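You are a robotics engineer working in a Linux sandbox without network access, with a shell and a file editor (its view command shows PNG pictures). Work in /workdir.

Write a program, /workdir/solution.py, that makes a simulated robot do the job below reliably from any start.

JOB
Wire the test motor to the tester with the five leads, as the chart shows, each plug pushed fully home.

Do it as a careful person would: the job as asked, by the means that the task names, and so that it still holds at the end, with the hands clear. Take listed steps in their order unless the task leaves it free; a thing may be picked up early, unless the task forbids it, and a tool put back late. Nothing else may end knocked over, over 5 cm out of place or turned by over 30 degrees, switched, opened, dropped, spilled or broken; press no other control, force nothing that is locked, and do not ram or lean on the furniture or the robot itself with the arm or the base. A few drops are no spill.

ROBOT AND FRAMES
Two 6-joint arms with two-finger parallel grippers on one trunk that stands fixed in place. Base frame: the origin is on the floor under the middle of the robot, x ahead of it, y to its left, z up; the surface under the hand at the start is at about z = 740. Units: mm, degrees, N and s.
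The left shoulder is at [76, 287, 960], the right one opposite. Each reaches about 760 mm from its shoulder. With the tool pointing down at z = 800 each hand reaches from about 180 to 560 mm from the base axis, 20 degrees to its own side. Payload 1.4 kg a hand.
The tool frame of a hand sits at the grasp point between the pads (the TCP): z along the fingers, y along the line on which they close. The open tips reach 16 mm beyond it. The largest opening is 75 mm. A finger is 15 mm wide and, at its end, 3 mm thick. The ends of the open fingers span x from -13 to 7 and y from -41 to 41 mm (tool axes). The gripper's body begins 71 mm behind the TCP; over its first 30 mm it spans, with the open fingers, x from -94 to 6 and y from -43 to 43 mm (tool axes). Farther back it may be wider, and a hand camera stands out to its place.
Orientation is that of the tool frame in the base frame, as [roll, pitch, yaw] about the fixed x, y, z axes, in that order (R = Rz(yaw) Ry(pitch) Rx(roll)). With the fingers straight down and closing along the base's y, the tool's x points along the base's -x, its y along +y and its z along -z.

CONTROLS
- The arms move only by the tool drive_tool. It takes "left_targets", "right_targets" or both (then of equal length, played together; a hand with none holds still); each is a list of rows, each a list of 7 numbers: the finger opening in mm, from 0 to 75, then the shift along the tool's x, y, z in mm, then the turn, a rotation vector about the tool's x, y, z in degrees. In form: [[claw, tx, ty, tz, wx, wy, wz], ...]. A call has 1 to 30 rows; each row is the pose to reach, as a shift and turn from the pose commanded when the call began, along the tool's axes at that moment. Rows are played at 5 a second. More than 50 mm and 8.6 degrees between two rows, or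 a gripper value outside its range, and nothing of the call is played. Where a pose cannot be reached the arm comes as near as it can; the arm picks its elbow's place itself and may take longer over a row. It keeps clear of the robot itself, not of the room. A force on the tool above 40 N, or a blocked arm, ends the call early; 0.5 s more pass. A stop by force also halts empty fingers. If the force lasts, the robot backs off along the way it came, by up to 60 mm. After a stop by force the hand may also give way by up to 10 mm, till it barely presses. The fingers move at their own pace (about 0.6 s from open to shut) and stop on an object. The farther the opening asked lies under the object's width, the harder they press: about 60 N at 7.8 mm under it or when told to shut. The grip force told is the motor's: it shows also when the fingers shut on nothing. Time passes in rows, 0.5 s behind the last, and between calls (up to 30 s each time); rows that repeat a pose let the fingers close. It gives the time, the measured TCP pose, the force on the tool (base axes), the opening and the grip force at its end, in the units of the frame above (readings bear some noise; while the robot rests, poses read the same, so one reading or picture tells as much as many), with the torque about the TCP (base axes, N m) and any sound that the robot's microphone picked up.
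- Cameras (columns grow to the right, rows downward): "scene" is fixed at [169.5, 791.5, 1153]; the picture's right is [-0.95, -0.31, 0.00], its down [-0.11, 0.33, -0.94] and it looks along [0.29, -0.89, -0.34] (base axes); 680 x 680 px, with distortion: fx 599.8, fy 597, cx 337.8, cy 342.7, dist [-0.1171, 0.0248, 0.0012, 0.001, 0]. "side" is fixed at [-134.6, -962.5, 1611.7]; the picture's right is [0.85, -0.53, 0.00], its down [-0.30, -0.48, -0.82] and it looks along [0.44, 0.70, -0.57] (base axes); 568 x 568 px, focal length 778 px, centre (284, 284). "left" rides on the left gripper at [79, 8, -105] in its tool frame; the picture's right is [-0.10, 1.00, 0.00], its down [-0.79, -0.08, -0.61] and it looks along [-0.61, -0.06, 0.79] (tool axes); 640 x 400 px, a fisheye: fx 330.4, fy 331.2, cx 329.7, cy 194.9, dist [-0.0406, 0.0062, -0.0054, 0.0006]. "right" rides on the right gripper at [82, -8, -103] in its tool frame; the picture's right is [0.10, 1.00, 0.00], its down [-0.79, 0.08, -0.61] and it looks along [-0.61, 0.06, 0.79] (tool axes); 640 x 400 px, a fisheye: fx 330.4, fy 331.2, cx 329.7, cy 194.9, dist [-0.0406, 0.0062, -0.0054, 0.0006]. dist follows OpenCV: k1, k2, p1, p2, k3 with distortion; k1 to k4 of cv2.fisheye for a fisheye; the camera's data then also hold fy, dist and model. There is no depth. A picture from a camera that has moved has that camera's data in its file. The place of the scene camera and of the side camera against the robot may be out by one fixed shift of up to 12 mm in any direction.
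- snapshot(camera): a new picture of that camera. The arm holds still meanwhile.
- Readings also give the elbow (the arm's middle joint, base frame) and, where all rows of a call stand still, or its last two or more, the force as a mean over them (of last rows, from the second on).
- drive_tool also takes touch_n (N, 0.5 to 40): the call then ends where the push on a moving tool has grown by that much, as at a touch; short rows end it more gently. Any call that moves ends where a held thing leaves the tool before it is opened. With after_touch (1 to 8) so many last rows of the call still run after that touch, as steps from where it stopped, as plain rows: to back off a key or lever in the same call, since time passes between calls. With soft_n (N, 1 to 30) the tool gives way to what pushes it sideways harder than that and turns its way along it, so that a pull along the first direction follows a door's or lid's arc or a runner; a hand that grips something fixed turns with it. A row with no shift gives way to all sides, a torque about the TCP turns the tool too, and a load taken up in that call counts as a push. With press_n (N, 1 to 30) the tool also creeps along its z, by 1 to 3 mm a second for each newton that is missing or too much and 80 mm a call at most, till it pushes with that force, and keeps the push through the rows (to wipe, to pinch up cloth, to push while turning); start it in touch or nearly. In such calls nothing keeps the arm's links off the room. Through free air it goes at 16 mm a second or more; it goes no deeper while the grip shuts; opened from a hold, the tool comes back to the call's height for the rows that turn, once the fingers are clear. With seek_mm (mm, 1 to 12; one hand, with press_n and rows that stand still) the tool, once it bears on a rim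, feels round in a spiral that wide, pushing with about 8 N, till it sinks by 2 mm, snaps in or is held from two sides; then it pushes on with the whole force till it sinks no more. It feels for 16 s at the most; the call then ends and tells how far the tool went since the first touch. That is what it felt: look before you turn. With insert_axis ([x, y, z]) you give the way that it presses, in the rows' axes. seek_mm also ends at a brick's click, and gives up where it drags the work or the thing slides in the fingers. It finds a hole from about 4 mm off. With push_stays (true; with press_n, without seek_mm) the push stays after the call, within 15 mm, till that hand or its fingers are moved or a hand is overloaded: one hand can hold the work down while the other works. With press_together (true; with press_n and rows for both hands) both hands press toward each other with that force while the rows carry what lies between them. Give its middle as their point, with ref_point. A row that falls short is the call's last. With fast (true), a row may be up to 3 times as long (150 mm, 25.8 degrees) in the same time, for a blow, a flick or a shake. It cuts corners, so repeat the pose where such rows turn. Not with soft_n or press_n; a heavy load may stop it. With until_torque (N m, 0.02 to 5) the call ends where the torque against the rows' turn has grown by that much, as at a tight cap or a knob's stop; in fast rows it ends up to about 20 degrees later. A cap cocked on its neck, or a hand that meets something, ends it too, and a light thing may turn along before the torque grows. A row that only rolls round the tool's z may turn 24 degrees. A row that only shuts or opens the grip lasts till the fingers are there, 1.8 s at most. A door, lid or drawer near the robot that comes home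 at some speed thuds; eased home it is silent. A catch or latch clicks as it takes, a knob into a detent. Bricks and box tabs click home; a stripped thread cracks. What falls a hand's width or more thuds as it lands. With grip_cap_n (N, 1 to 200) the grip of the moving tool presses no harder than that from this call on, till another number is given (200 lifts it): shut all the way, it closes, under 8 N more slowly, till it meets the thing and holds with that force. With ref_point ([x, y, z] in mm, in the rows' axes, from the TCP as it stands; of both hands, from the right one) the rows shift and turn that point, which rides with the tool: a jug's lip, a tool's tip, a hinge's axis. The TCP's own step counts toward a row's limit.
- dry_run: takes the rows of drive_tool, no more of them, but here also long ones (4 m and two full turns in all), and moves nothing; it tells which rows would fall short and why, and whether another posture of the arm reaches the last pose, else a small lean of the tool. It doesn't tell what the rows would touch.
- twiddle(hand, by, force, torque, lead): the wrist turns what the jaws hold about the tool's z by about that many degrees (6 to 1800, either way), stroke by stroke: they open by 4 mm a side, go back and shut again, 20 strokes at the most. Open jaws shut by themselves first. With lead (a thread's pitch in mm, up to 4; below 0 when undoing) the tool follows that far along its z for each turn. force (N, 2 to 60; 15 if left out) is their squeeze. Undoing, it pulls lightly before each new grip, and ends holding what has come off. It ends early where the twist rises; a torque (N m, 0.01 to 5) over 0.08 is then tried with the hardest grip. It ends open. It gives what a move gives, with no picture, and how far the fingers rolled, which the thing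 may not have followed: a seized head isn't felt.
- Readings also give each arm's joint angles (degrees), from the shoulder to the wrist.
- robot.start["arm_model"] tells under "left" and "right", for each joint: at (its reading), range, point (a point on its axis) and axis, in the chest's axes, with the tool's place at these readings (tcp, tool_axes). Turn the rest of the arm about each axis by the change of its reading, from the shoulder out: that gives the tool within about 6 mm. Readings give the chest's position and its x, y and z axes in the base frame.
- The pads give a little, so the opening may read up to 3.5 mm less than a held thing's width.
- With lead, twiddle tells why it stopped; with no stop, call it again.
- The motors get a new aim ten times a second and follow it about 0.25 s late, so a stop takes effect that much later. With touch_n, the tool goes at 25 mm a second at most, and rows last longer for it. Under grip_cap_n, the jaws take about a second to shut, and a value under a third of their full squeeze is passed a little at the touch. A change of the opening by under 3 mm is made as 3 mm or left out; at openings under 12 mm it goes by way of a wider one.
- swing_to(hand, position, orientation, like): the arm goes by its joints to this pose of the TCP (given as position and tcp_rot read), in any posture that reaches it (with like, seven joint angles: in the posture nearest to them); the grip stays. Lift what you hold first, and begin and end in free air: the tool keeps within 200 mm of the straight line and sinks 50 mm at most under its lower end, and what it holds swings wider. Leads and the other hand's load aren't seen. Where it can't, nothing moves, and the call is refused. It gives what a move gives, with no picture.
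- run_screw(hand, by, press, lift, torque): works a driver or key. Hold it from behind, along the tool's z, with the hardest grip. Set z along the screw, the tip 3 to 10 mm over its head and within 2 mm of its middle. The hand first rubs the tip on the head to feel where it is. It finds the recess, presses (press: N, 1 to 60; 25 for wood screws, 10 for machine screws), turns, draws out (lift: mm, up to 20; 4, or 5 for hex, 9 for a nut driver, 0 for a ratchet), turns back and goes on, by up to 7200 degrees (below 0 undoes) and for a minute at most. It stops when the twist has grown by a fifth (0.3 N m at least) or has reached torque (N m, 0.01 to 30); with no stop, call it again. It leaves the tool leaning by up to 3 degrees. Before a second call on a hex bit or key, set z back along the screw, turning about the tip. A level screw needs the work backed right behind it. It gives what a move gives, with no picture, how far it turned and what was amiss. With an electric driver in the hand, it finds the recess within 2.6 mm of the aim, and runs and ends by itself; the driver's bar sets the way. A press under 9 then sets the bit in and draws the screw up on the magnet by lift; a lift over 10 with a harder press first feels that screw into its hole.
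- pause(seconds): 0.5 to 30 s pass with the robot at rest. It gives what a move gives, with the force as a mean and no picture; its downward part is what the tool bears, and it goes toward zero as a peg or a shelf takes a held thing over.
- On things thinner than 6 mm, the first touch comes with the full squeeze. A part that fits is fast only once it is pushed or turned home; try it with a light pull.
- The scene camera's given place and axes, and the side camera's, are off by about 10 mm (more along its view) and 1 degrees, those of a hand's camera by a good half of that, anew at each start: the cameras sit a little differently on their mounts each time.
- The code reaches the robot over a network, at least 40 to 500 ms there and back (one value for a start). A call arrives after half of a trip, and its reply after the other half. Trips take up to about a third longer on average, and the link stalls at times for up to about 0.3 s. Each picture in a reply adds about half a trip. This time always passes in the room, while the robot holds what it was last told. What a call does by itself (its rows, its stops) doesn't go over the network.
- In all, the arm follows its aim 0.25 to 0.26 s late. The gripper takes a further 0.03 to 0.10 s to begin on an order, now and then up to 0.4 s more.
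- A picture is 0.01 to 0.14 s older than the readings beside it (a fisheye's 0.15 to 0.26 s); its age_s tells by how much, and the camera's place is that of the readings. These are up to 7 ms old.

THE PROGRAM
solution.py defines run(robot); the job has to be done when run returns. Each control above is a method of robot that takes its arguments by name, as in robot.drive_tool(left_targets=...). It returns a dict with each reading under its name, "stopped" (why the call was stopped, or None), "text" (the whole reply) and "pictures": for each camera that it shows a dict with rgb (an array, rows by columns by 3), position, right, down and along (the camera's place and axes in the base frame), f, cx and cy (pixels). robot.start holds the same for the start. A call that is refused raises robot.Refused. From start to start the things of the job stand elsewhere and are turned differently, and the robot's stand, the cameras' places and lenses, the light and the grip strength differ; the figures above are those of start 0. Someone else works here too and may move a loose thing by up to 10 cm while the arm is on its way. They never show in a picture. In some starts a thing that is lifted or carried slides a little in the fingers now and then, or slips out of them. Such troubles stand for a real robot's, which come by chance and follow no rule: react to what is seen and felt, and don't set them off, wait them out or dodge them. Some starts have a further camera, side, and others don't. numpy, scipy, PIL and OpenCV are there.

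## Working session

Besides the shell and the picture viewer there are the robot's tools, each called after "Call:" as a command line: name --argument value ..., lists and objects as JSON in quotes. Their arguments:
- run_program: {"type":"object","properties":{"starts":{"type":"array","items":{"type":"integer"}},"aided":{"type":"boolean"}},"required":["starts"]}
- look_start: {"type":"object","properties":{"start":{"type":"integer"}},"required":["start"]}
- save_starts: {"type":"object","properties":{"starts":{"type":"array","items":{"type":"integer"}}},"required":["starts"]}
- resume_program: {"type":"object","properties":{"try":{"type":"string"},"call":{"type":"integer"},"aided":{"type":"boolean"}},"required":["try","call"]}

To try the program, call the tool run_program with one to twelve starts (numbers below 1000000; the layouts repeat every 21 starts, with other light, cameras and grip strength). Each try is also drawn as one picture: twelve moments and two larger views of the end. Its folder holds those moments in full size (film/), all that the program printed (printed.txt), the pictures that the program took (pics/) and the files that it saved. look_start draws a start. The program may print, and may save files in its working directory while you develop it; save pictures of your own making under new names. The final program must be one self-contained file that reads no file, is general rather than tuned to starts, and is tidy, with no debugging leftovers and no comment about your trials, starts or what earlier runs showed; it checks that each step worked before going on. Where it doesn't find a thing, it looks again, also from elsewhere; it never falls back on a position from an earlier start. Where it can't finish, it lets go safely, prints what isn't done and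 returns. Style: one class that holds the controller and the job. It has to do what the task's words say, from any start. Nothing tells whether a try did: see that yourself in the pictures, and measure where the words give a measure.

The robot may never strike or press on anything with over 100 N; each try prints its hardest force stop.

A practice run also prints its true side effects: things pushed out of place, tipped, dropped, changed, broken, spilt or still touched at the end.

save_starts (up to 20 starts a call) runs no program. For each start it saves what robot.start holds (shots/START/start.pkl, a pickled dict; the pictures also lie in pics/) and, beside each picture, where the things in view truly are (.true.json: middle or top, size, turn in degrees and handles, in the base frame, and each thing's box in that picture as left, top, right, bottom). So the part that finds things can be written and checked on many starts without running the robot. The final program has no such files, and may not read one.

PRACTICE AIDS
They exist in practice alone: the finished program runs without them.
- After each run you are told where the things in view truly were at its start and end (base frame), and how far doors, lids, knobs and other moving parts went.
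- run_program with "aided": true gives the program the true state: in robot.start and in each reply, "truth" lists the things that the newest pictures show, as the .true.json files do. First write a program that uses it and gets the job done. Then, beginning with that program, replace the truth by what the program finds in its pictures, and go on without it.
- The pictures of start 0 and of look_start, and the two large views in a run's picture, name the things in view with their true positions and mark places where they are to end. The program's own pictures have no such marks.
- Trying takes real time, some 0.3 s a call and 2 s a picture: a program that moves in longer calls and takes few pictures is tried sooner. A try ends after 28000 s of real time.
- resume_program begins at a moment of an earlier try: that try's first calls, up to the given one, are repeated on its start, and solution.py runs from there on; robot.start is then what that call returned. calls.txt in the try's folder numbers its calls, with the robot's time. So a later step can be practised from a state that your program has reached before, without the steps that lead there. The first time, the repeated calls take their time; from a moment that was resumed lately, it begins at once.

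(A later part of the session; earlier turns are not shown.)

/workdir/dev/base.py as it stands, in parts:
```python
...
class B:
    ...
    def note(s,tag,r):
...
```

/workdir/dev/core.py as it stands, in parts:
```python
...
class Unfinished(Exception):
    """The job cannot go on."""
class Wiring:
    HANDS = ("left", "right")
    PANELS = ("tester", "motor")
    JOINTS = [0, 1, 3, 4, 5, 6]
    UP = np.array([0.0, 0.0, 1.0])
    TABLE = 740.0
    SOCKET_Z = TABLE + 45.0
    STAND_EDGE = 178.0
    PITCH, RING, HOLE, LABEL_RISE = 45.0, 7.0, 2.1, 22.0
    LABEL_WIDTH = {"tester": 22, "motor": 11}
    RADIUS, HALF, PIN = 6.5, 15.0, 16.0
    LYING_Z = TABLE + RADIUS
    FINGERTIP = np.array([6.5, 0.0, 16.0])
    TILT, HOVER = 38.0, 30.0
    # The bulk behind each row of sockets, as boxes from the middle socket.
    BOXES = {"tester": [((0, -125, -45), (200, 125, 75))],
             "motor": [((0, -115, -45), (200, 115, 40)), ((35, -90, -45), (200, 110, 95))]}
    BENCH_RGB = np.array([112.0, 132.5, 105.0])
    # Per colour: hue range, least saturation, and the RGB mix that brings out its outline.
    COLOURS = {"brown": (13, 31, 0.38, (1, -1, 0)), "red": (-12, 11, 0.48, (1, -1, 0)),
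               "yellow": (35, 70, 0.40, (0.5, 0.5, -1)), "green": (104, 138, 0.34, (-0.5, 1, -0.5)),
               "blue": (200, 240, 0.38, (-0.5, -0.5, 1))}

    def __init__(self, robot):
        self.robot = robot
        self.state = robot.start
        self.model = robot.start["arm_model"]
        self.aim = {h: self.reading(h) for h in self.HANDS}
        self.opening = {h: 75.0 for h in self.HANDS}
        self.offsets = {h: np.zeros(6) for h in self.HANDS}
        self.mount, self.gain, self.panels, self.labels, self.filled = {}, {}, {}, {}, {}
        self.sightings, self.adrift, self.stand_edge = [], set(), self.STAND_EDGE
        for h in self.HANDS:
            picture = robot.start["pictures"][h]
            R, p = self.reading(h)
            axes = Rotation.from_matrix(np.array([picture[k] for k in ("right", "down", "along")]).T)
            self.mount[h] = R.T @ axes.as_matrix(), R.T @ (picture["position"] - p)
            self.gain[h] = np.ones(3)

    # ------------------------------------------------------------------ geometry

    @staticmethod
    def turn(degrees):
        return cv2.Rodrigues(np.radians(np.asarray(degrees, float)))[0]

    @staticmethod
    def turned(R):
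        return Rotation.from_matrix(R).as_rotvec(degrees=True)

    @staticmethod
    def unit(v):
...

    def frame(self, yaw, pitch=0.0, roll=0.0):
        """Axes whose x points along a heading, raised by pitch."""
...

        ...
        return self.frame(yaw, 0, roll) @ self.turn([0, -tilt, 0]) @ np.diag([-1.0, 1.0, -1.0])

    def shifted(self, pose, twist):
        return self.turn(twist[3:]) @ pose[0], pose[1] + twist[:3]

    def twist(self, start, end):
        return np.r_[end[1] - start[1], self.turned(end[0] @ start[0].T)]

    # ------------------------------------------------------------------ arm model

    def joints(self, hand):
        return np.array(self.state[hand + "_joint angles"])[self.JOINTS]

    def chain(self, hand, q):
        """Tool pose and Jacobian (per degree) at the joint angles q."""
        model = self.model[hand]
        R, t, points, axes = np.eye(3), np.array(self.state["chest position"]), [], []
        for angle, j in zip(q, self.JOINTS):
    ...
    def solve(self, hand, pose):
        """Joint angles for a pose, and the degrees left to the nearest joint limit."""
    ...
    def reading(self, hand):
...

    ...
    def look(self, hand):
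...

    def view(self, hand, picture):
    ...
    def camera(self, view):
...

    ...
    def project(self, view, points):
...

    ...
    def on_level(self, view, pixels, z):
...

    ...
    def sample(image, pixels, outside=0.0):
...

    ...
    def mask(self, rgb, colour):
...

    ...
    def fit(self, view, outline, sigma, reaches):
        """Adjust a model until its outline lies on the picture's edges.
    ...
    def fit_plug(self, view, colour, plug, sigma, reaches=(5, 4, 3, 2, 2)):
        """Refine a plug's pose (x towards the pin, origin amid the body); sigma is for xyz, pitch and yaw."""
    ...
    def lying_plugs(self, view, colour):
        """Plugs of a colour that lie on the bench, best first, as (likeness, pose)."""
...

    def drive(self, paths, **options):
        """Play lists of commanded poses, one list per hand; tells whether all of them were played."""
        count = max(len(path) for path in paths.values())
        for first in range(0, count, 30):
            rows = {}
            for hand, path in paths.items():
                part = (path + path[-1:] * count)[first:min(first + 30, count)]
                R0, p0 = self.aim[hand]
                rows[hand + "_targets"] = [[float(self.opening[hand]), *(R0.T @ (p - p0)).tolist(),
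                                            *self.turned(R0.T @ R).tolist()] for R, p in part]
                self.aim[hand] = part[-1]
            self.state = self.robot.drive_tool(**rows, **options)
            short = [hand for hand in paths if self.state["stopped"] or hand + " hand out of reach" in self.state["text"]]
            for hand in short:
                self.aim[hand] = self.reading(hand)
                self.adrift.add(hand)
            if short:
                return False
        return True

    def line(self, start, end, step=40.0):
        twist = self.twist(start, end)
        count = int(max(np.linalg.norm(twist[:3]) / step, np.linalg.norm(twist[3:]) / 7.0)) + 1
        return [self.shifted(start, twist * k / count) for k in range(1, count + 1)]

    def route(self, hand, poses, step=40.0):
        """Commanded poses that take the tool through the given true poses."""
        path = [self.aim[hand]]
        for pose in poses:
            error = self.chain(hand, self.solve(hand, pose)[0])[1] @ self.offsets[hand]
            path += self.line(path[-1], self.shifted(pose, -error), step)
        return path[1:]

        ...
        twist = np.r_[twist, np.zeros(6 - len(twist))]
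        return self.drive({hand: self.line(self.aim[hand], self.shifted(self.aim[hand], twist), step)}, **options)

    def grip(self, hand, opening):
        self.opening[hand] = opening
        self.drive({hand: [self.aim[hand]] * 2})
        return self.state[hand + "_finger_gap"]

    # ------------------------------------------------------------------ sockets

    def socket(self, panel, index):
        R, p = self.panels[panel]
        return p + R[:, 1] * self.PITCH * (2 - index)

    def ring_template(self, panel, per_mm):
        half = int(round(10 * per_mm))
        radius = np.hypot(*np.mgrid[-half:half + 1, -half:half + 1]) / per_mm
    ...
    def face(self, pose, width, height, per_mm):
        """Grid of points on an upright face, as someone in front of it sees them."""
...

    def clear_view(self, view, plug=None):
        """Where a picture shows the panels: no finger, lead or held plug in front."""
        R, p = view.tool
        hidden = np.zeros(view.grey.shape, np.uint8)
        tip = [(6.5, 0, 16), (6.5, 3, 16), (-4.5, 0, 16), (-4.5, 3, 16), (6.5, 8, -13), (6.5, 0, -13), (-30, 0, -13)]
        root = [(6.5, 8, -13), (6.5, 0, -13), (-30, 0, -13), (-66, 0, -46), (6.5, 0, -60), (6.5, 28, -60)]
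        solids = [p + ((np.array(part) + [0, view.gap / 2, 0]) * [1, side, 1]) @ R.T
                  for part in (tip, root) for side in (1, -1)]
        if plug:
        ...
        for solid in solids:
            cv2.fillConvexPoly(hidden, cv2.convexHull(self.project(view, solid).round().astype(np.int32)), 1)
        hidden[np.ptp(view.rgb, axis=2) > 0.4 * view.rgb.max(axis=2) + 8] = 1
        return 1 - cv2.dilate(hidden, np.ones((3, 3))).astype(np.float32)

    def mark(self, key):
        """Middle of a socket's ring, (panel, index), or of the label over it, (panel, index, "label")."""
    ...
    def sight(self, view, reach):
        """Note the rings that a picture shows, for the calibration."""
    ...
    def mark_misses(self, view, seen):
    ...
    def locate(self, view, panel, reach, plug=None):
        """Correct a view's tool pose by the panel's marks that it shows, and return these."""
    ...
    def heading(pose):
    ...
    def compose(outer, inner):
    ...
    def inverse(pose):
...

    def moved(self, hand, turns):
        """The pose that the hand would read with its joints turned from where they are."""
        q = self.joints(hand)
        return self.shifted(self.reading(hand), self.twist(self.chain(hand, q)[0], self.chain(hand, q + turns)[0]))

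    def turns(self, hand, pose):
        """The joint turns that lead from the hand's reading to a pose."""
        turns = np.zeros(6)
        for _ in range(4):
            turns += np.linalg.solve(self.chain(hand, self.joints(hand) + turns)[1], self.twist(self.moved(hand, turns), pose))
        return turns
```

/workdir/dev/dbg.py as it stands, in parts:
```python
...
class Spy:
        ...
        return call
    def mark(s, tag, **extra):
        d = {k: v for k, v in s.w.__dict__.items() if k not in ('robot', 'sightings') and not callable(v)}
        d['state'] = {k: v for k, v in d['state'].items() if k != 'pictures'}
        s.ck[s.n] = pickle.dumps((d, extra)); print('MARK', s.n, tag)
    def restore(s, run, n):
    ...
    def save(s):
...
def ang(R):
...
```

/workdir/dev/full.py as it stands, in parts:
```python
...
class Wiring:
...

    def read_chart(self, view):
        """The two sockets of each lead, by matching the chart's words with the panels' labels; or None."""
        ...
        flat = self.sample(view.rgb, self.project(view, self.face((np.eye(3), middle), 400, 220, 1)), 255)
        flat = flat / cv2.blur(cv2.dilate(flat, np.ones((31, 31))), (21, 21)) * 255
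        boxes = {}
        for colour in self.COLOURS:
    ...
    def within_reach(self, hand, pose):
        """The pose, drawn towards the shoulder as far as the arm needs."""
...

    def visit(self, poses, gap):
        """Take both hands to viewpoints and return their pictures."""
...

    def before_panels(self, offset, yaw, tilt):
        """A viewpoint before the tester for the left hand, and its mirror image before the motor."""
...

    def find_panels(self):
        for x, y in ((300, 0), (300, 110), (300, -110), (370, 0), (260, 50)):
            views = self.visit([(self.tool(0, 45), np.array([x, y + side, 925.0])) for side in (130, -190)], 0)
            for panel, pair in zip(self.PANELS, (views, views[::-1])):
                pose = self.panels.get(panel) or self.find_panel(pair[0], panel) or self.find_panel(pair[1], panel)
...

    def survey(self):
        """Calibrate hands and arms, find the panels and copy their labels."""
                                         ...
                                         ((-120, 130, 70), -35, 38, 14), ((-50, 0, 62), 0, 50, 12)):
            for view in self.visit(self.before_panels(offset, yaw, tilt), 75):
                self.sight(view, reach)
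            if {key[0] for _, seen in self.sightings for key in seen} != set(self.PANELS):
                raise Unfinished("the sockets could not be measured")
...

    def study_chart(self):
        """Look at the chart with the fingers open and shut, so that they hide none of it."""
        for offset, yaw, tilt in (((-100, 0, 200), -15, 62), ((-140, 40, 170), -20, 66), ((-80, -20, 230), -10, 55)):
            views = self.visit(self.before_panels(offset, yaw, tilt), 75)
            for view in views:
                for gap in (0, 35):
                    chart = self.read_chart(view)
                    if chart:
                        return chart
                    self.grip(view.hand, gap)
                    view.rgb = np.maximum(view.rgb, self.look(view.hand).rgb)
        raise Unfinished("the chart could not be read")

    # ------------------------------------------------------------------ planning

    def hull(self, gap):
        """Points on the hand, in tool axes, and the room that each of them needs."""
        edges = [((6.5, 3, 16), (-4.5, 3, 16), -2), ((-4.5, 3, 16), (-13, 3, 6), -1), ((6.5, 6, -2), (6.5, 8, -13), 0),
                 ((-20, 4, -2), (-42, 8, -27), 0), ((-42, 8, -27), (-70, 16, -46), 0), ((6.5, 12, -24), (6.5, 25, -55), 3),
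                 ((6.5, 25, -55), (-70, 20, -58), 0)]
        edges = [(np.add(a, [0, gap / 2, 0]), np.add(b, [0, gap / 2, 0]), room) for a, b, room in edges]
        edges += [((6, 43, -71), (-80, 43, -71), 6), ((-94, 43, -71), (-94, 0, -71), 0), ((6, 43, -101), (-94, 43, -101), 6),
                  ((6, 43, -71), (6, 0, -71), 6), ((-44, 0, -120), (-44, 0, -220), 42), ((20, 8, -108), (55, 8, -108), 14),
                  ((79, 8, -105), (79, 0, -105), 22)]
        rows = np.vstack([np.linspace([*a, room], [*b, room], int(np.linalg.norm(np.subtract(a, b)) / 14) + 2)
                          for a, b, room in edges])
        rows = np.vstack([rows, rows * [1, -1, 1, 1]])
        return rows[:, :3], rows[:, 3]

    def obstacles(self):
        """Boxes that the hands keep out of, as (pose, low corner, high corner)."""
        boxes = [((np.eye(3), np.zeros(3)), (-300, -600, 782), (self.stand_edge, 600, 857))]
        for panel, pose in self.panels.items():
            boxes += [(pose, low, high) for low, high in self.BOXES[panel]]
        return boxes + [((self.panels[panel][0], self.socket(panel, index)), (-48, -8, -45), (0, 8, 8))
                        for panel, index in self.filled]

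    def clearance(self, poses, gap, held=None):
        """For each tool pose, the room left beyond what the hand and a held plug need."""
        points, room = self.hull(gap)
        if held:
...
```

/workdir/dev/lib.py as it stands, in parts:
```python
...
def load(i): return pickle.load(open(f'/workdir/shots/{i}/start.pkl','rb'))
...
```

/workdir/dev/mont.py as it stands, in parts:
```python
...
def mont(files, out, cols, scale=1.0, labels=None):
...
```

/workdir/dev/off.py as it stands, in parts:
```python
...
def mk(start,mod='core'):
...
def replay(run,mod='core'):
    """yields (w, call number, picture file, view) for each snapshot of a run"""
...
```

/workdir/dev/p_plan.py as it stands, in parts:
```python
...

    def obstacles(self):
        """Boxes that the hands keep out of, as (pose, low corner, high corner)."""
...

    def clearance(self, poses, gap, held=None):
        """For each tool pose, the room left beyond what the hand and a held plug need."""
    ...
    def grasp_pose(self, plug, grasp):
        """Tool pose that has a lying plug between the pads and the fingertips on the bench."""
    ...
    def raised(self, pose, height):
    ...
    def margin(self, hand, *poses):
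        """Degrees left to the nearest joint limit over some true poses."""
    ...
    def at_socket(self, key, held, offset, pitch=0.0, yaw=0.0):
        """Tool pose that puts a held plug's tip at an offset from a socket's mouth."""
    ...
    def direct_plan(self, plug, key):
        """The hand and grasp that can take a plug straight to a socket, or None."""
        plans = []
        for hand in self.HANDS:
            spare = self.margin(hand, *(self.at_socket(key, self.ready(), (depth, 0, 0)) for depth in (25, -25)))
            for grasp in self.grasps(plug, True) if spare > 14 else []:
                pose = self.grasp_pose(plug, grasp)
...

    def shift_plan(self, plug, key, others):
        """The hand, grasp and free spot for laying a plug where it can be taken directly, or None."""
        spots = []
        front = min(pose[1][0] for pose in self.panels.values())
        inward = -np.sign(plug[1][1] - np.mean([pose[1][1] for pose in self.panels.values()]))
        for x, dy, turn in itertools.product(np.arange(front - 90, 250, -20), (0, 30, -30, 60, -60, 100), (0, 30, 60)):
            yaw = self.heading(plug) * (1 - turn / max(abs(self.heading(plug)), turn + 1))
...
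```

```bash
cd /workdir/dev && cat >> off.py <<'E'
def restore(run,tag=-1,mod='full'):
    d=sorted(glob.glob('/workdir/runs/%s*'%run))[-1]; ck=pickle.load(open(d+'/ck.pkl','rb'))
    n=tag if tag in ck else sorted(ck)[tag]
    dd,extra=pickle.loads(ck[n]); W=importlib.import_module(mod).Wiring
    w=W.__new__(W); w.__dict__.update(dd); w.sightings=[]; return w,extra
def u8(a): return np.clip(a,0,255).astype(np.uint8)[...,::-1].copy()
E
cat > t5.py <<'E'
from off import *
ims=[]
for run in sys.argv[1:]:
    w,x=restore(run,1)
    for h,rgb,tool,dist,focal,centre in x['views']:
        v=SimpleNamespace(hand=h,rgb=rgb.astype(np.float32),tool=tool,dist=dist,focal=focal,centre=centre)
        middle = np.mean([p for _, p in w.panels.values()], axis=0) + [220, 0, 250]
        flat = w.sample(v.rgb, w.project(v, w.face((np.eye(3), middle), 400, 220, 1)), 255)
        w.match=[]; c=w.read_chart(v); print(run,h,c and ''.join('%d%d '%(a[1],b[1]) for a,b in c.values()),[np.diag(m) for m in w.match[:1]],[m[range(5),[1,3,2,4,0]] for m in w.match[1:]])
        ims.append(u8(flat))
mont(ims,'/workdir/view/a.png',4,0.45,['']*len(ims))
E
python3 t5.py 020_start0 020_start5 020_start6 020_start20
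```

```text
020_start0 left None [] []
020_start0 right None [] []
020_start5 left None [] []
020_start5 right None [] []
020_start6 left None [] []
020_start6 right None [array([0.4 , 0.4 , 0.48, 0.5 , 0.47], dtype=float32)] []
020_start20 left None [] []
020_start20 right None [] []
```

View /workdir/view/a.png

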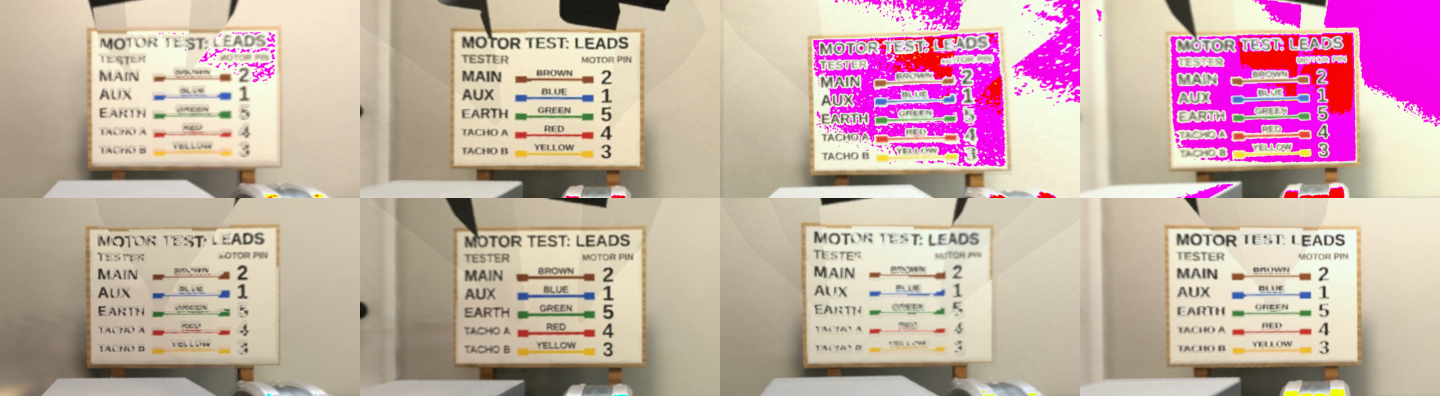

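```bash
cd /workdir/dev && cat > t6.py <<'E'
from off import *
for run in sys.argv[1:]:
    w,start,log,fs=replay(run,'full')
    for e in log:
        n,name,k,r,aim=e
        if name=='drive_tool':
            w.state=r; print(n,len(k['left_targets']),'t',r['time_s'],[np.round(w.turns(h,aim[h]),1).tolist() for h in w.HANDS])
    print(json.load(open(fs[5]+'.json')).get('age_s'))
E
python3 t6.py 020_start6 020_start5; python3 show.py 020_start5 4 0.55 1-15
```

```text
1 7 t 2.8 [[0.4, -0.7, 0.4, -0.3, 0.6, -0.6], [0.7, -0.8, 1.2, -1.3, 0.9, -0.2]]
4 5 t 5.2 [[-0.3, 0.7, -0.6, 0.6, -0.7, -0.4], [-0.3, 0.6, -0.7, 1.0, -0.3, -0.4]]
7 2 t 7.2 [[0.1, -1.5, -0.1, 0.6, -0.8, 0.2], [0.2, -0.4, 0.5, 0.7, -0.4, 0.4]]
10 6 t 10.1 [[-0.6, 0.2, 0.8, -1.0, -0.8, -0.8], [-0.3, 0.6, 0.5, -0.7, -0.6, -0.6]]
13 6 t 13.1 [[0.1, 0.8, -0.9, 0.7, 0.3, 0.4], [0.3, 0.6, -1.0, 0.0, 0.3, 0.4]]
16 4 t 16.4 [[0.5, -0.8, 0.5, 0.8, -0.2, -0.4], [-0.4, -0.4, 0.2, 0.6, -0.7, -0.4]]
19 3 t 18.6 [[0.2, -0.9, 0.4, 0.4, -0.3, -0.3], [-0.4, -0.4, 0.2, 0.4, -0.4, -0.4]]
22 3 t 20.7 [[0.3, -0.8, 0.4, 0.4, -0.2, -0.3], [-0.3, -0.4, 0.2, 0.5, -0.4, -0.4]]
25 1 t 22.5 [[0.3, -0.8, 0.3, 0.5, -0.2, -0.2], [-0.3, -0.4, 0.2, 0.4, -0.4, -0.4]]
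28 1 t 24.4 [[0.3, -0.8, 0.3, 0.4, -0.2, -0.3], [-0.4, -0.3, 0.2, 0.4, -0.4, -0.4]]
0.164
1 7 t 2.6 [[0.0, 0.7, 0.9, -1.4, 0.6, 0.3], [0.4, -0.6, 0.6, -0.6, 0.2, 0.4]]
4 4 t 4.7 [[0.4, 1.2, -1.3, 1.2, -0.3, 0.8], [-0.4, 1.0, -1.3, 1.0, -0.5, -0.5]]
7 3 t 7.0 [[0.3, -0.7, -0.3, 0.4, -0.6, 0.7], [0.1, 0.3, -1.0, 0.3, -0.5, 0.1]]
10 6 t 10.2 [[-0.2, -1.3, 0.7, 0.4, -0.4, -0.4], [-0.5, 0.6, -1.0, 0.2, -0.5, -0.7]]
13 6 t 13.9 [[0.1, 0.7, -0.3, 0.2, 0.5, 0.5], [0.0, 0.0, -0.9, 0.3, -0.0, 0.1]]
16 4 t 17.7 [[-0.1, -0.9, 0.7, 0.1, -0.0, -0.9], [0.4, 0.4, -1.0, 0.4, 0.0, -0.0]]
19 3 t 19.7 [[-0.3, -1.0, 0.6, 0.0, -0.3, -0.8], [0.4, 0.4, -0.9, 0.1, 0.2, 0.1]]
22 3 t 22.1 [[-0.2, -0.9, 0.5, 0.1, -0.1, -0.4], [0.1, 0.4, -0.8, 0.1, -0.2, 0.0]]
25 1 t 23.7 [[-0.2, -0.9, 0.5, 0.1, -0.1, -0.4], [0.2, 0.3, -0.7, 0.0, -0.2, 0.0]]
28 1 t 25.4 [[-0.2, -0.8, 0.5, 0.1, -0.1, -0.4], [0.3, 0.3, -0.7, -0.1, 0.1, 0.1]]
0.16
/workdir/runs/020_start5 8
```

View /workdir/view/a.png

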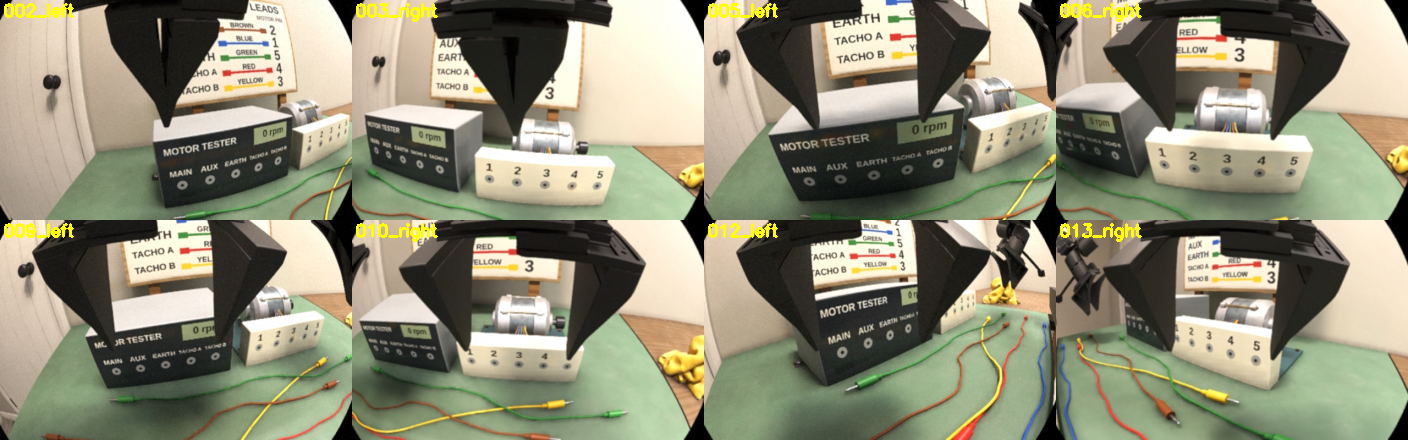

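```bash
cd /workdir/dev && cat > t7.py <<'E'
from off import *
w=mk(load(0),'full'); s=load(0)
v=w.view('left',s['pictures']['left']); v.gap=0
for px in (432,532):
  for dx in (-180,-150,-120):
    for z in (920,960,1000):
        line=[]
        for tilt in (-15,-8,0):
            pose=(w.tool(0,tilt),np.array([px+dx,230,z*1.])); v.tool=pose
            pts=w.on_level(v,np.array([[320,3.],[320,155]]),746)
            line.append('t%d m%4.0f x %4.0f..%4.0f c%3.0f'%(tilt,w.margin('left',pose),pts[0,0]-px,pts[1,0]-px,w.clearance([pose],75)[0]))
        print(px,dx,z,' | '.join(line))
E
python3 t7.py
```

```text
432 -180 920 t-15 m  16 x -288..-147 c 82 | t-8 m  21 x -265..-124 c 83 | t0 m  26 x -240.. -94 c 84
432 -180 960 t-15 m   6 x -295..-136 c112 | t-8 m  11 x -268..-107 c112 | t0 m  17 x -238.. -71 c112
432 -180 1000 t-15 m  -2 x -303..-125 c146 | t-8 m   2 x -271.. -91 c146 | t0 m   8 x -235.. -47 c146
432 -150 920 t-15 m  14 x -258..-117 c108 | t-8 m  20 x -235.. -94 c109 | t0 m  26 x -210.. -64 c110
432 -150 960 t-15 m   5 x -265..-106 c131 | t-8 m  11 x -238.. -77 c132 | t0 m  17 x -208.. -41 c133
432 -150 1000 t-15 m  -4 x -273.. -95 c162 | t-8 m   2 x -241.. -61 c162 | t0 m   8 x -205.. -17 c162
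432 -120 920 t-15 m  12 x -228.. -87 c135 | t-8 m  18 x -205.. -64 c136 | t0 m  26 x -180.. -34 c138
432 -120 960 t-15 m   3 x -235.. -76 c154 | t-8 m   9 x -208.. -47 c155 | t0 m  17 x -178.. -11 c156
432 -120 1000 t-15 m  -6 x -243.. -65 c181 | t-8 m   0 x -211.. -31 c181 | t0 m   8 x -175..  13 c182
532 -180 920 t-15 m   8 x -288..-147 c173 | t-8 m  15 x -265..-124 c174 | t0 m  24 x -240.. -94 c171
532 -180 960 t-15 m  -1 x -295..-136 c188 | t-8 m   6 x -268..-107 c189 | t0 m  15 x -238.. -71 c191
532 -180 1000 t-15 m -10 x -303..-125 c210 | t-8 m  -3 x -271.. -91 c211 | t0 m   6 x -235.. -47 c212
532 -150 920 t-15 m   3 x -258..-117 c195 | t-8 m  12 x -235.. -94 c201 | t0 m  21 x -210.. -64 c187
532 -150 960 t-15 m  -6 x -265..-106 c215 | t-8 m   3 x -238.. -77 c216 | t0 m  13 x -208.. -41 c218
532 -150 1000 t-15 m -16 x -273.. -95 c235 | t-8 m  -7 x -241.. -61 c236 | t0 m   3 x -205.. -17 c237
532 -120 920 t-15 m  -2 x -228.. -87 c195 | t-8 m   8 x -205.. -64 c201 | t0 m  18 x -180.. -34 c201
532 -120 960 t-15 m -12 x -235.. -76 c235 | t-8 m  -2 x -208.. -47 c241 | t0 m   9 x -178.. -11 c237
532 -120 1000 t-15 m -27 x -243.. -65 c260 | t-8 m -13 x -211.. -31 c261 | t0 m  -1 x -175..  13 c263
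```

```bash
cd /workdir/dev && python3 - <<'E'
s=open('core.py').read()
a=s.index('    def route('); b=s.index('    # ------------------------------------------------------------------ sockets')
new='''    def moved(self, hand, turns):
        """The pose that the hand would read with its joints turned from where they are."""
        q = self.joints(hand)
        return self.shifted(self.reading(hand), self.twist(self.chain(hand, q)[0], self.chain(hand, q + turns)[0]))

    def turns(self, hand, pose):
        """The joint turns that lead from the hand's reading to a nearby pose."""
        turns = np.zeros(6)
        for _ in range(4):
            jacobian = self.chain(hand, self.joints(hand) + turns)[1]
            step = np.linalg.solve(jacobian.T @ jacobian + 1e-4 * np.eye(6), jacobian.T @ self.twist(self.moved(hand, turns), pose))
            turns += step * min(1, 15 / (np.abs(step).max() + 1e-9))
        return turns

    def turns_to(self, hand, pose):
        """The joint turns that take the tool to a nearby true pose."""
        return self.turns(hand, self.shifted(pose, -self.twist(self.reading(hand), self.pose(hand))))

    def glide(self, hand, end, step, **options):
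        """Command a straight line and let the arm come to rest."""
        return self.drive(hand, self.line(self.aim[hand], end, step) + [end] * 2, **options)

    def ease(self, hand, pose, step=8.0, **options):
        """Go straight to a nearby true pose, commanding as much more as the joints' friction holds back."""
        turns = self.turns_to(hand, pose)
        return self.glide(hand, self.moved(hand, turns + np.clip(turns / 0.3, -1, 1) * self.FRICTION), step, **options)

    def travel(self, hand, goal, held=None):
        """Swing the arm by its joints to a true pose, over whatever stands in the way."""
        start, gap = self.pose(hand), max(self.opening[hand], self.state[hand + "_finger_gap"])
        first, last = self.joints(hand) + self.offsets[hand], self.solve(hand, goal)[0]
        needed, best = min(8, self.clearance([start, goal], gap, held).min() - 2), (-np.inf, None)
        for height, back in itertools.product((0, 55, 80, 120, 160, 200), (0, 35)):
            corners = [first]
            for R, p in (start, goal):
                rise = self.TABLE + height - (p + R @ self.FINGERTIP)[2]
                q, margin = self.solve(hand, (R, p + [-back * (p[0] > self.front() - 100), 0, max(rise, 0)]))
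                corners += [q] if margin > 2 and (rise > 0 or back) else []
            path = self.joint_path(hand, corners + [last], 22 if held else 36)
            poses = [self.chain(hand, q)[0] for q in path]
            tips = [(p + R @ self.FINGERTIP)[2] - self.TABLE for R, p in poses]
            room = min(self.clearance(poses, gap, held).min(), needed + min(tips) + 3 - min(tips[0], tips[-1], 45))
            best = max(best, (room, path), key=lambda option: option[0])
            if room >= needed:
                break
        self.note("travel", hand, len(best[1]), "room %.0f need %.0f" % (best[0], needed), height, back)
        poses = [self.chain(hand, q - self.offsets[hand])[0] for q in best[1]]
        lag, rows = self.twist(poses[0], self.aim[hand]), [self.aim[hand]]
        for share, pose in zip(np.linspace(1, 0, len(poses))[1:], poses[1:]):
            rows += self.line(rows[-1], self.shifted(pose, lag * share))
        return self.drive(hand, rows[1:] + rows[-1:] * 3)

    def joint_path(self, hand, corners, step):
        path = corners[:1]
        for a, b in zip(corners, corners[1:]):
            twist = np.abs(self.chain(hand, (a + b) / 2)[1] @ (b - a))
            count = int(max(np.linalg.norm(twist[:3]) / step, np.linalg.norm(twist[3:]) / 6)) + 1
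            path += list(np.linspace(a, b, count + 1)[1:])
        return path

    def grip(self, hand, opening):
        self.opening[hand] = opening
        self.drive(hand, [self.aim[hand]] * 3)
        return self.state[hand + "_finger_gap"]

    def realign(self, hand):
        """After an interrupted move, command the pose that the hand reads, so that its aim is known again."""
        if hand in self.adrift:
            self.adrift.remove(hand)
            pose, position, orientation = self.reading(hand), self.state[hand + "_position"], self.state[hand + "_tcp_rot"]
            try:
                self.state = self.robot.swing_to(hand=hand, position=list(position), orientation=list(orientation),
                                                 like=list(self.state[hand + "_joint angles"]))
                self.aim[hand] = pose
            except self.robot.Refused:
                pass

'''
s=s[:a]+new+s[b:]
a=s.index('    def drive('); b=s.index('    def line(')
s=s[:a]+'''    def rows(self, hand, path):
        R0, p0 = self.aim[hand]
        return {hand + "_targets": [[float(self.opening[hand]), *(R0.T @ (p - p0)).tolist(), *self.turned(R0.T @ R).tolist()]
                                    for R, p in path]}

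    def drive(self, hand, path, **options):
        """Play a list of commanded poses; tells whether the arm got through them."""
        for first in range(0, len(path), 30):
            part = path[first:first + 30]
            self.state = self.robot.drive_tool(**self.rows(hand, part), **options)
            self.aim[hand] = part[-1]
            self.snapped |= "snap" in str(self.state.get("heard"))
            if self.state["stopped"] or "out of reach" in self.state["text"]:
                self.note("STOP", hand, self.state["stopped"], [v for k, v in self.state.items() if "out of reach" in k])
                self.aim[hand] = self.reading(hand)
                self.adrift.add(hand)
                return False
        return True

'''+s[b:]
s=s.replace('def line(self, start, end, step=40.0):','def line(self, start, end, step=45.0):').replace('np.linalg.norm(twist[3:]) / 7.0','np.linalg.norm(twist[3:]) / 8.0')
a=s.index('    @staticmethod\n    def compose(')
tail=s[a:]; s=s[:a].rstrip()+'\n'
comp=tail[:tail.index('    def moved(')]
a=s.index('    @staticmethod\n    def heading('); head=s[a:]; s=s[:a].rstrip()+'\n'
s=s.replace('    # ------------------------------------------------------------------ arm model',comp+head+'\n    # ------------------------------------------------------------------ arm model')
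s=s.replace('''    UP = np.array''','''    STIFFNESS = np.radians([80, 80, 80, 10, 10, 10]) * 1000  # N mm per degree
    FRICTION = np.array([0.3, 0.8, 0.6, 0.5, 0.55, 0.5])  # degrees that each joint trails its command
    UP = np.array''')
s=s.replace('''        self.sightings, self.adrift, self.stand_edge = [], set(), self.STAND_EDGE
''','''        self.sightings, self.adrift, self.stand_edge = [], set(), self.STAND_EDGE
        self.chart, self.clutter, self.snapped = {}, np.zeros((0, 2)), False
''')
open('core.py','w').write(s)

s=open('p_plan.py').read()
s=s.replace('''    def obstacles(self):''','''    def front(self):
        return min((pose[1][0] for pose in self.panels.values()), default=np.inf)

    def obstacles(self):''').replace('''        front = min(pose[1][0] for pose in self.panels.values())
''','').replace('np.arange(front - 90','np.arange(self.front() - 90')
open('p_plan.py','w').write(s)

s=open('p_chart.py').read()
a=s.index('    def read_chart('); b=s.index('        flat = flat / cv2.blur')
s=s[:a]+'''    def read_chart(self, views):
        """The two sockets of each lead, by matching the chart's words with the panels' labels; or None."""
        middle = np.mean([p for _, p in self.panels.values()], axis=0) + [220, 0, 250]
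        grid = self.face((np.eye(3), middle), 400, 220, 1)
        flat = np.full(grid.shape, 255, np.float32)
        for view in views[::-1]:
            pixels = self.project(view, grid)
            clear = self.sample(cv2.erode(self.past_hand(view), np.ones((9, 9))), pixels) > 0.99
            flat[clear] = self.sample(view.rgb, pixels)[clear]
'''+s[b:]
open('p_chart.py','w').write(s)

s=open('core.py').read()
s=s.replace('''    def clear_view(self, view, plug=None):
        """Where a picture shows the panels: no finger, lead or held plug in front."""''','''    def past_hand(self, view, plug=None):
        """Where a picture is not hidden by the fingers or a held plug."""''')
s=s.replace('''        hidden[np.ptp(view.rgb, axis=2) > 0.4 * view.rgb.max(axis=2) + 8] = 1
        return 1 - cv2.dilate(hidden, np.ones((3, 3))).astype(np.float32)
''','''        return 1 - hidden.astype(np.float32)

    def clear_view(self, view, plug=None):
        """Where a picture can show the panels: no finger, lead or plug in front."""
        plain = np.ptp(view.rgb, axis=2) < 0.4 * view.rgb.max(axis=2) + 14
        return cv2.erode(self.past_hand(view, plug) * plain, np.ones((3, 3)))
''')
open('core.py','w').write(s)

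s=open('p_job.py').read()
a=s.index('    def visit('); b=s.index('    def before_panels(')
s=s[:a]+'''    def visit(self, hand, pose, gap):
        """Take a hand to a viewpoint, or as near as it gets, and return its picture."""
        self.opening[hand], pose = gap, self.within_reach(hand, pose)
        if pose:
            self.travel(hand, pose)
        return self.look(hand)

    def viewpoint(self, hand, offset, yaw, tilt):
        """A pose before the tester for the left hand, or its mirror image before the motor for the right."""
        panel, side = ("tester", 1) if hand == "left" else ("motor", -1)
        return self.tool(side * yaw, tilt), self.panels[panel][1] + np.multiply(offset, [1, side, 1])

'''+s[s.index('    def find_panels('):]
s=s.replace('''            views = self.visit([(self.tool(0, 45), np.array([x, y + side, 925.0])) for side in (130, -190)], 0)
''','''            places = {"left": (x, y + 130, 925.0), "right": (x, y - 190, 925.0)}
            order = self.HANDS if y >= 0 else self.HANDS[::-1]
            views = {hand: self.visit(hand, (self.tool(0, 45), np.array(places[hand])), 0) for hand in order}
            views = [views[hand] for hand in self.HANDS]
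''')
s=s.replace('''            for view in self.visit(self.before_panels(offset, yaw, tilt), 75):
                self.sight(view, reach)
''','''            for hand in self.HANDS:
                self.sight(self.visit(hand, self.viewpoint(hand, offset, yaw, tilt), 75), reach)
''')
a=s.index('    def study_chart(')
s=s[:a]+'''    def study_chart(self):
        """Look at the chart with the fingers open and shut, so that they hide none of it."""
        for offset, yaw, tilt in (((-100, 0, 200), -15, 62), ((-140, 40, 170), -20, 66), ((-80, -20, 230), -10, 55)):
            for hand in self.HANDS:
                views = [self.visit(hand, self.viewpoint(hand, offset, yaw, tilt), 75)]
                self.grip(hand, 0)
                self.chart = self.read_chart(views + [self.look(hand)])
                if self.chart:
                    return
        raise Unfinished("the chart could not be read")

    # ------------------------------------------------------------------ finding and taking plugs

    def vacant(self, colour):
        return [key for key in self.chart[colour] if key not in self.filled]

    def loose_plugs(self, view, colour):
        """Plugs of a colour that a picture shows lying on the bench, as (quality, pose)."""
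        plugs, seated = [], [self.socket(*key) - [15, 0, 0] for key in self.filled if self.filled[key] == colour]
        for likeness, plug in self.lying_plugs(view, colour):
            plug, found = self.fit_plug(view, colour, plug, (4, 3, 1, 2, 8))
            level = self.on_level(view, self.project(view, plug[1]), self.SOCKET_Z)
            if likeness + found.mean() > 1.25 and all(np.linalg.norm(level - spot) > 22 for spot in seated):
                plugs.append((likeness + found.mean() - np.linalg.norm(plug[1] - self.camera(view)[1]) / 1500, plug))
        return plugs

    def scan(self, first):
        """Look over the bench until all loose plugs are seen; returns them as (colour, pose)."""
        found, clutter = {colour: [] for colour in self.chart if self.vacant(colour)}, []
        for offset, tilt, gap in self.OVERVIEWS:
            for hand in sorted(self.HANDS, key=lambda hand: hand != first):
                view = self.visit(hand, self.viewpoint(hand, offset, 0, tilt), gap)
                self.realign(hand)
                for colour, plugs in found.items():
                    merged = []
                    for quality, plug in sorted(plugs + self.loose_plugs(view, colour), key=lambda entry: -entry[0]):
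                        if all(np.linalg.norm(plug[1] - other[1]) > 45 for _, other in merged):
                            merged.append((quality, plug))
                    found[colour] = merged[:len(self.vacant(colour))]
                coloured = sum(self.mask(view.rgb, colour) for colour in self.COLOURS)[::2, ::2]
                clutter.append(self.on_level(view, 2 * np.argwhere(coloured)[:, ::-1], self.TABLE + 2)[:, :2])
            if all(len(plugs) == len(self.vacant(colour)) for colour, plugs in found.items()):
                break
        self.clutter = np.unique(np.round(np.vstack(clutter) / 4), axis=0) * 4
        self.note("scan", *["%s %.2f %s" % (c, q, self.describe(c, p)) for c, plugs in found.items() for q, p in plugs])
        return [(colour, plug) for colour, plugs in found.items() for _, plug in plugs]

    def park(self, hand):
        side = 1 if hand == "left" else -1
        self.travel(hand, (self.tool(0, 10), np.array([260, side * 480, 960.0])))

    def spot_plug(self, view, colour, expected):
        """The plug that lies nearest to where one is expected, measured from close by; or None."""
        near = [plug for likeness, plug in self.lying_plugs(view, colour) if np.linalg.norm(plug[1] - expected[1]) < 30]
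        fits = [self.fit_plug(view, colour, plug, (5, 4, 3, 3, 8), (8, 5, 4, 3, 2, 2)) for plug in [expected] + near[:1]]
        plug, found = max(fits, key=lambda fit: fit[1].mean())
        self.note("spot", [round(f[1].mean(), 2) for f in fits], self.describe(colour, plug))
        if plug[0][:, 0] @ expected[0][:, 0] < 0:
            plug = plug[0] @ self.frame(180), plug[1]
        return plug if found.mean() > 0.4 else None

    def take(self, hand, colour, plug, grasp, depth):
        """Close the fingers on a lying plug and lift it; returns its pose in the tool frame, or None."""
        self.opening[hand] = grasp.gap
        for _ in range(3):
            if not self.travel(hand, self.raised(self.grasp_pose(plug, grasp), self.HOVER)):
                return None
            expected, plug = plug, self.spot_plug(self.look(hand), colour, plug)
            if plug is None:
                return None
            pose = self.grasp_pose(plug, grasp)
            if self.clearance([pose], grasp.gap)[0] < -8 or self.margin(hand, pose) < 0:
                return None
            if np.linalg.norm(plug[1] - expected[1]) < 14 and abs(self.twist(expected, plug)[5]) < 8:
                break
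        for _ in range(2):
            self.ease(hand, self.raised(pose, 17))
            if abs((self.pose(hand)[1] - pose[1] - 17 * self.UP) @ pose[0][:, 1]) < 1.5:
                break
        self.ease(hand, self.raised(pose, -depth), 5)
        self.note("down", self.twist(pose, self.pose(hand)))
        gap = self.grip(hand, 0)
        R, p = self.compose(self.inverse(self.pose(hand)), plug)
        axis = self.unit(R[:, 0] * [1, 0, 1])
        held = np.c_[axis, [0, 1, 0], np.cross(axis, [0, 1, 0])], p * [1, 0, 1]
        self.note("gap", gap, self.describe_held(held))
        if not self.GRIP_GAP[0] < gap < self.GRIP_GAP[1]:
            self.grip(hand, grasp.gap)
            held = None
        self.ease(hand, self.raised(pose, self.HOVER))
        return held

    def held_plug(self, view, colour, held):
        """Measure a plug's pose in the fingers; None if it has gone."""
        if view.gap < self.GRIP_GAP[0]:
            return None
        plug, found = self.fit_plug(view, colour, self.compose(view.tool, held), (2, 0.7, 1.5, 1.5, 1))
        held = self.compose(self.inverse(view.tool), plug)
        self.note("held %.2f" % found.mean(), self.describe_held(held))
        return held

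    # ------------------------------------------------------------------ plugging in

    def tip(self, task):
        """The held plug's tip from its socket's mouth, in the panel's axes."""
        R, p = self.compose(self.shifted(self.pose(task.hand), task.bias), task.held)
        return (p + (self.HALF + self.PIN) * R[:, 0] - self.socket(*task.key)) @ self.panels[task.key[0]][0]

    def sight_socket(self, task, reach):
        """Take a picture and let the panel's marks correct where the hand is thought to be."""
        view = self.look(task.hand)
        pose, view.tool = view.tool, self.shifted(view.tool, task.bias)
        view.marks = self.locate(view, task.key[0], reach, task.held)
        task.bias = self.twist(pose, view.tool)
        self.note("sight", len(view.marks), task.key in view.marks, "tip", self.tip(task), "bias", task.bias,
                  self.describe(task.colour, self.compose(view.tool, task.held)))
        return view

    def aim_turns(self, task, offset, pitch=0.0, yaw=0.0):
        goal = self.at_socket(task.key, task.held, offset, pitch, yaw)
        return self.turns_to(task.hand, self.shifted(goal, task.lead - task.bias))

    def run_up(self, task, offset):
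        """Come up to the socket from behind, each joint turning one way only, so that friction acts alike every time."""
        turns = self.aim_turns(task, offset)
        run = turns - self.aim_turns(task, offset - [15, 0, 0])
        task.drag = np.sign(run) * self.FRICTION
        run = np.sign(run) * np.maximum(np.abs(run), 1)
        back = self.moved(task.hand, turns - run - task.drag)
        forth = [self.moved(task.hand, turns - run * share + task.drag) for share in (0.8, 0.6, 0.4, 0.2, 0, 0, 0)]
        self.drive(task.hand, self.line(self.aim[task.hand], back, 12) + [back] * 2 + forth)

    def press(self, task, offset, force, leans=((0, 0),)):
        """Push the plug along its axis, leaning it as given; the soft joints are commanded past by what the force bends them."""
        hand, rows = task.hand, [self.aim[task.hand]]
        push = force * self.panels[task.key[0]][0][:, 0]
        for pitch, yaw in leans:
            turns = self.aim_turns(task, offset, pitch, yaw)
            (R, _), jacobian = self.chain(hand, self.joints(hand) + turns)
            lever = R @ (task.held[1] + (self.HALF + self.PIN) * task.held[0][:, 0])
            torques = np.degrees(jacobian[:3]).T @ push + jacobian[3:].T @ np.cross(lever, push)
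            end = self.moved(hand, turns + task.drag + torques / self.STIFFNESS)
            rows += self.line(rows[-1], end, 4 + force / 2) + [end]
        done = self.drive(hand, rows[1:])
        self.note("press", force, leans, "tip", self.tip(task), "SNAP" * self.snapped, self.describe(task.colour, self.compose(self.shifted(self.pose(hand), task.bias), task.held)))
        return done

    def relax(self, task):
        """Take the load off the arm, leaving the hand where it is."""
        self.glide(task.hand, self.reading(task.hand), 20)

    def find_hole(self, task):
        """Line the pin up by sight and feel for the hole; returns the offset at which the pin went in, or None."""
        for probe in self.PROBES:
            offset = np.array([-3, probe[0], probe[1] + 0.6])
            for _ in range(4):
                self.run_up(task, offset)
                self.sight_socket(task, 8)
                goal = self.at_socket(task.key, task.held, offset)
                miss = self.tip(task) - offset
                if np.hypot(*miss[1:]) < 0.8 and abs(miss[0]) < 3:
                    break
                task.lead = task.lead + 0.8 * self.twist(self.shifted(self.pose(task.hand), task.bias), goal)
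            offset[0] = 0
            for depth, force in ((3, 1), (6, 3.5), (8, 5)):
                self.press(task, offset + [depth, 0, 0], force)
                if force > 1 and self.tip(task)[0] < depth - 5:
                    break
            if self.tip(task)[0] > 4:
                return offset
            self.relax(task)
        return None

    def push_home(self, task, offset):
        """Push harder and harder, rocking the plug where it sticks, until it snaps in."""
        rocking = [(2, 0), (0, 1.5), (-2, 0), (0, -1.5), (0, 0)]
        steps = [(8, [(0, 0)]), (12, [(0, 0)]), (15, [(0, 0)]), (15, rocking), (15, np.multiply(rocking, 2))]
        for force, leans in steps:
            offset[0] = min(self.tip(task)[0] + 3, self.PIN + 2)
            if not self.press(task, offset, force, leans) or self.snapped:
                break
        if not self.snapped:
            axis = self.aim[task.hand][0].T @ self.panels[task.key[0]][0][:, 0]
            self.drive(task.hand, [self.aim[task.hand]] * 10, press_n=26, insert_axis=axis.tolist(), push_stays=True)
            self.note("hard", self.tip(task), self.snapped)
        self.relax(task)

    def insert(self, hand, colour, key, held):
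        task = SimpleNamespace(hand=hand, colour=colour, key=key, held=held, bias=np.zeros(6), lead=np.zeros(6), drag=None)
        self.travel(hand, self.at_socket(key, held, (-25, 0, 3)), held)
        task.held = self.held_plug(self.sight_socket(task, 14), colour, held)
        if task.held is None:
            return False
        self.snapped = False
        offset = self.find_hole(task)
        if offset is not None:
            self.push_home(task, offset)
        self.sight_socket(task, 8)
        self.grip(hand, 26)
        R, p = self.pose(hand)
        self.ease(hand, (R, p + [-22, 0, 26]))
        self.look(hand)
        if offset is not None:
            self.filled[key] = colour
        return offset is not None

    # ------------------------------------------------------------------ the job

    def destination(self, colour, plug, plugs):
        """The socket for a plug: of a lead's two loose ends, the one on the tester's side goes to the tester."""
        keys = self.vacant(colour)
        sides = [other[1][1] for name, other in plugs if name == colour and other is not plug]
        divide = sides[0] if sides else np.mean([self.socket(*key)[1] for key in keys])
        return max(keys, key=lambda key: np.sign(plug[1][1] - divide) * self.socket(*key)[1])

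    def in_the_way(self, plug):
        """Whether a plug lies so close under the sockets that plugged leads would cover it."""
        local = [(plug[1] - p) @ R for R, p in self.panels.values()]
        return any(x > -62 and abs(y) < 135 for x, y, _ in local)

    def lay_down(self, hand, held, pose):
        self.travel(hand, self.raised(pose, self.HOVER), held)
        self.ease(hand, self.raised(pose, 1))
        self.grip(hand, 26)
        self.ease(hand, self.raised(pose, self.HOVER))

    def work_on(self, colour, plug, plugs):
        """Plug one end in, or else lay it where that can be done next; returns the hand that was used."""
        key, others = self.destination(colour, plug, plugs), [other for _, other in plugs if other is not plug]
        plan = self.direct_plan(plug, key)
        if plan and not any(self.in_the_way(other) for other in others):
            (_, hand, grasp), spot = plan, None
        else:
            plan = self.shift_plan(plug, key, others)
            if not plan:
                return None
            hand, grasp, spot = plan
        self.note("PLAN", colour, key, hand, vars(grasp), spot and (spot[1], self.heading(spot)))
        self.park(self.HANDS[hand == "left"])
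        held = self.take(hand, colour, plug, grasp, 4)
        if held and spot:
            self.lay_down(hand, held, self.grasp_pose(spot, grasp))
        elif held:
            self.held_plug(self.look(hand), colour, held)
            self.insert(hand, colour, key, held)
        return hand

    def wire(self, hand="left"):
        for _ in range(30):
            if len(self.filled) == 10:
                return
            self.note("MARK", hand)
            plugs = self.scan(hand)
            for colour, plug in sorted(plugs, key=lambda entry: (not self.in_the_way(entry[1]), -entry[1][1][0])):
                used = self.work_on(colour, plug, plugs)
                if used:
                    hand = used
                    break
            else:
                raise Unfinished("no loose plug could be taken")
'''
open('p_job.py','w').write(s)
s=open('core.py').read()
s=s.replace('''    BENCH_RGB = ''','''    GRIP_GAP = 10.0, 13.0
    # Viewpoints over the bench: offset from a panel, tilt of the hand, finger gap.
    OVERVIEWS = [((-190, 140, 175), 0, 0), ((-110, 90, 165), 5, 0), ((-200, 60, 125), -14, 75), ((-150, 270, 165), 0, 75),
                 ((-120, -20, 150), 12, 75), ((-230, 200, 150), 0, 0)]
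    # Where the pin feels for the hole, sideways and upwards from where it is seen.
    PROBES = [(0, 0), (0, 2), (0, -2), (2, 0), (-2, 0), (0, 4), (0, -4), (2, 2.5), (-2, 2.5), (2, -2.5), (-2, -2.5)]
    BENCH_RGB = ''')
open('core.py','w').write(s)
E
cat >> dbg.py <<'E'
LOG=[]
def _note(self,*a):
    r=self.robot if hasattr(self,'robot') else None
    if not isinstance(r,Spy): return
    if a[0]=='MARK': r.mark('',hand=a[1],quiet=True)
    f=lambda x: '%.1f'%x if isinstance(x,float) else str({k:(round(float(v),1)) for k,v in x.items()}) if isinstance(x,dict) else str(x)
    LOG.append('#%d '%r.n+' '.join(f(x) for x in a))
    open('notes.txt','a').write(LOG[-1]+'\n')
def _describe(self,colour,plug):
    t=self.robot.plug(colour,plug[1]) if isinstance(getattr(self,'robot',None),Spy) else None
    c=plug[1]+2*plug[0][:,0]; a=ang(plug[0])
    return '(%.0f %.0f %.0f y%.0f p%.1f)'%(*c,*a)+(' T(%.0f %.0f %.0f t%d)'%(*t[0],t[1]) if t else '')
def _dheld(self,held):
    F=self.tool(0,38).T; return '%s %s'%(F.T@(held[1]-self.FINGERTIP),ang(F.T@held[0]))
Wiring.note=_note; Wiring.describe=_describe; Wiring.describe_held=_dheld
E
sed -i "s/def mark(s, tag, \*\*extra):/def mark(s, tag, quiet=False, **extra):/; s/; print('MARK', s.n, tag)/; quiet or print('MARK', s.n, tag)/" dbg.py
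cat > exp.py <<'E'
def run(robot):
    robot=Spy(robot); w=Wiring(robot); robot.w=w
    try:
        w.survey()
        w.note([len(s) for v,s in w.sightings],['%.1f'%np.abs(w.mark_misses(v,s)).max() for v,s in w.sightings],w.panels['tester'][1][:2],w.panels['motor'][1][:2],'%.1f %.1f'%(w.heading(w.panels['tester']),w.heading(w.panels['motor'])),'edge %.0f'%w.stand_edge)
        w.study_chart(); w.note(w.chart.items(),[m.round(2).tolist() for m in w.match])
        w.wire()
    except Unfinished as e: print(e)
    finally:
        print(len(w.filled),'filled'); robot.save()
E
cat > build.sh <<'E'
#!/bin/bash
cd /workdir/dev
cat core.py p_chart.py p_plan.py p_job.py dbg.py > full.py
cat full.py ${1:-exp.py} > ../solution.py
python3 -c "import full"
E
./build.sh
```

```text
(no output)
```

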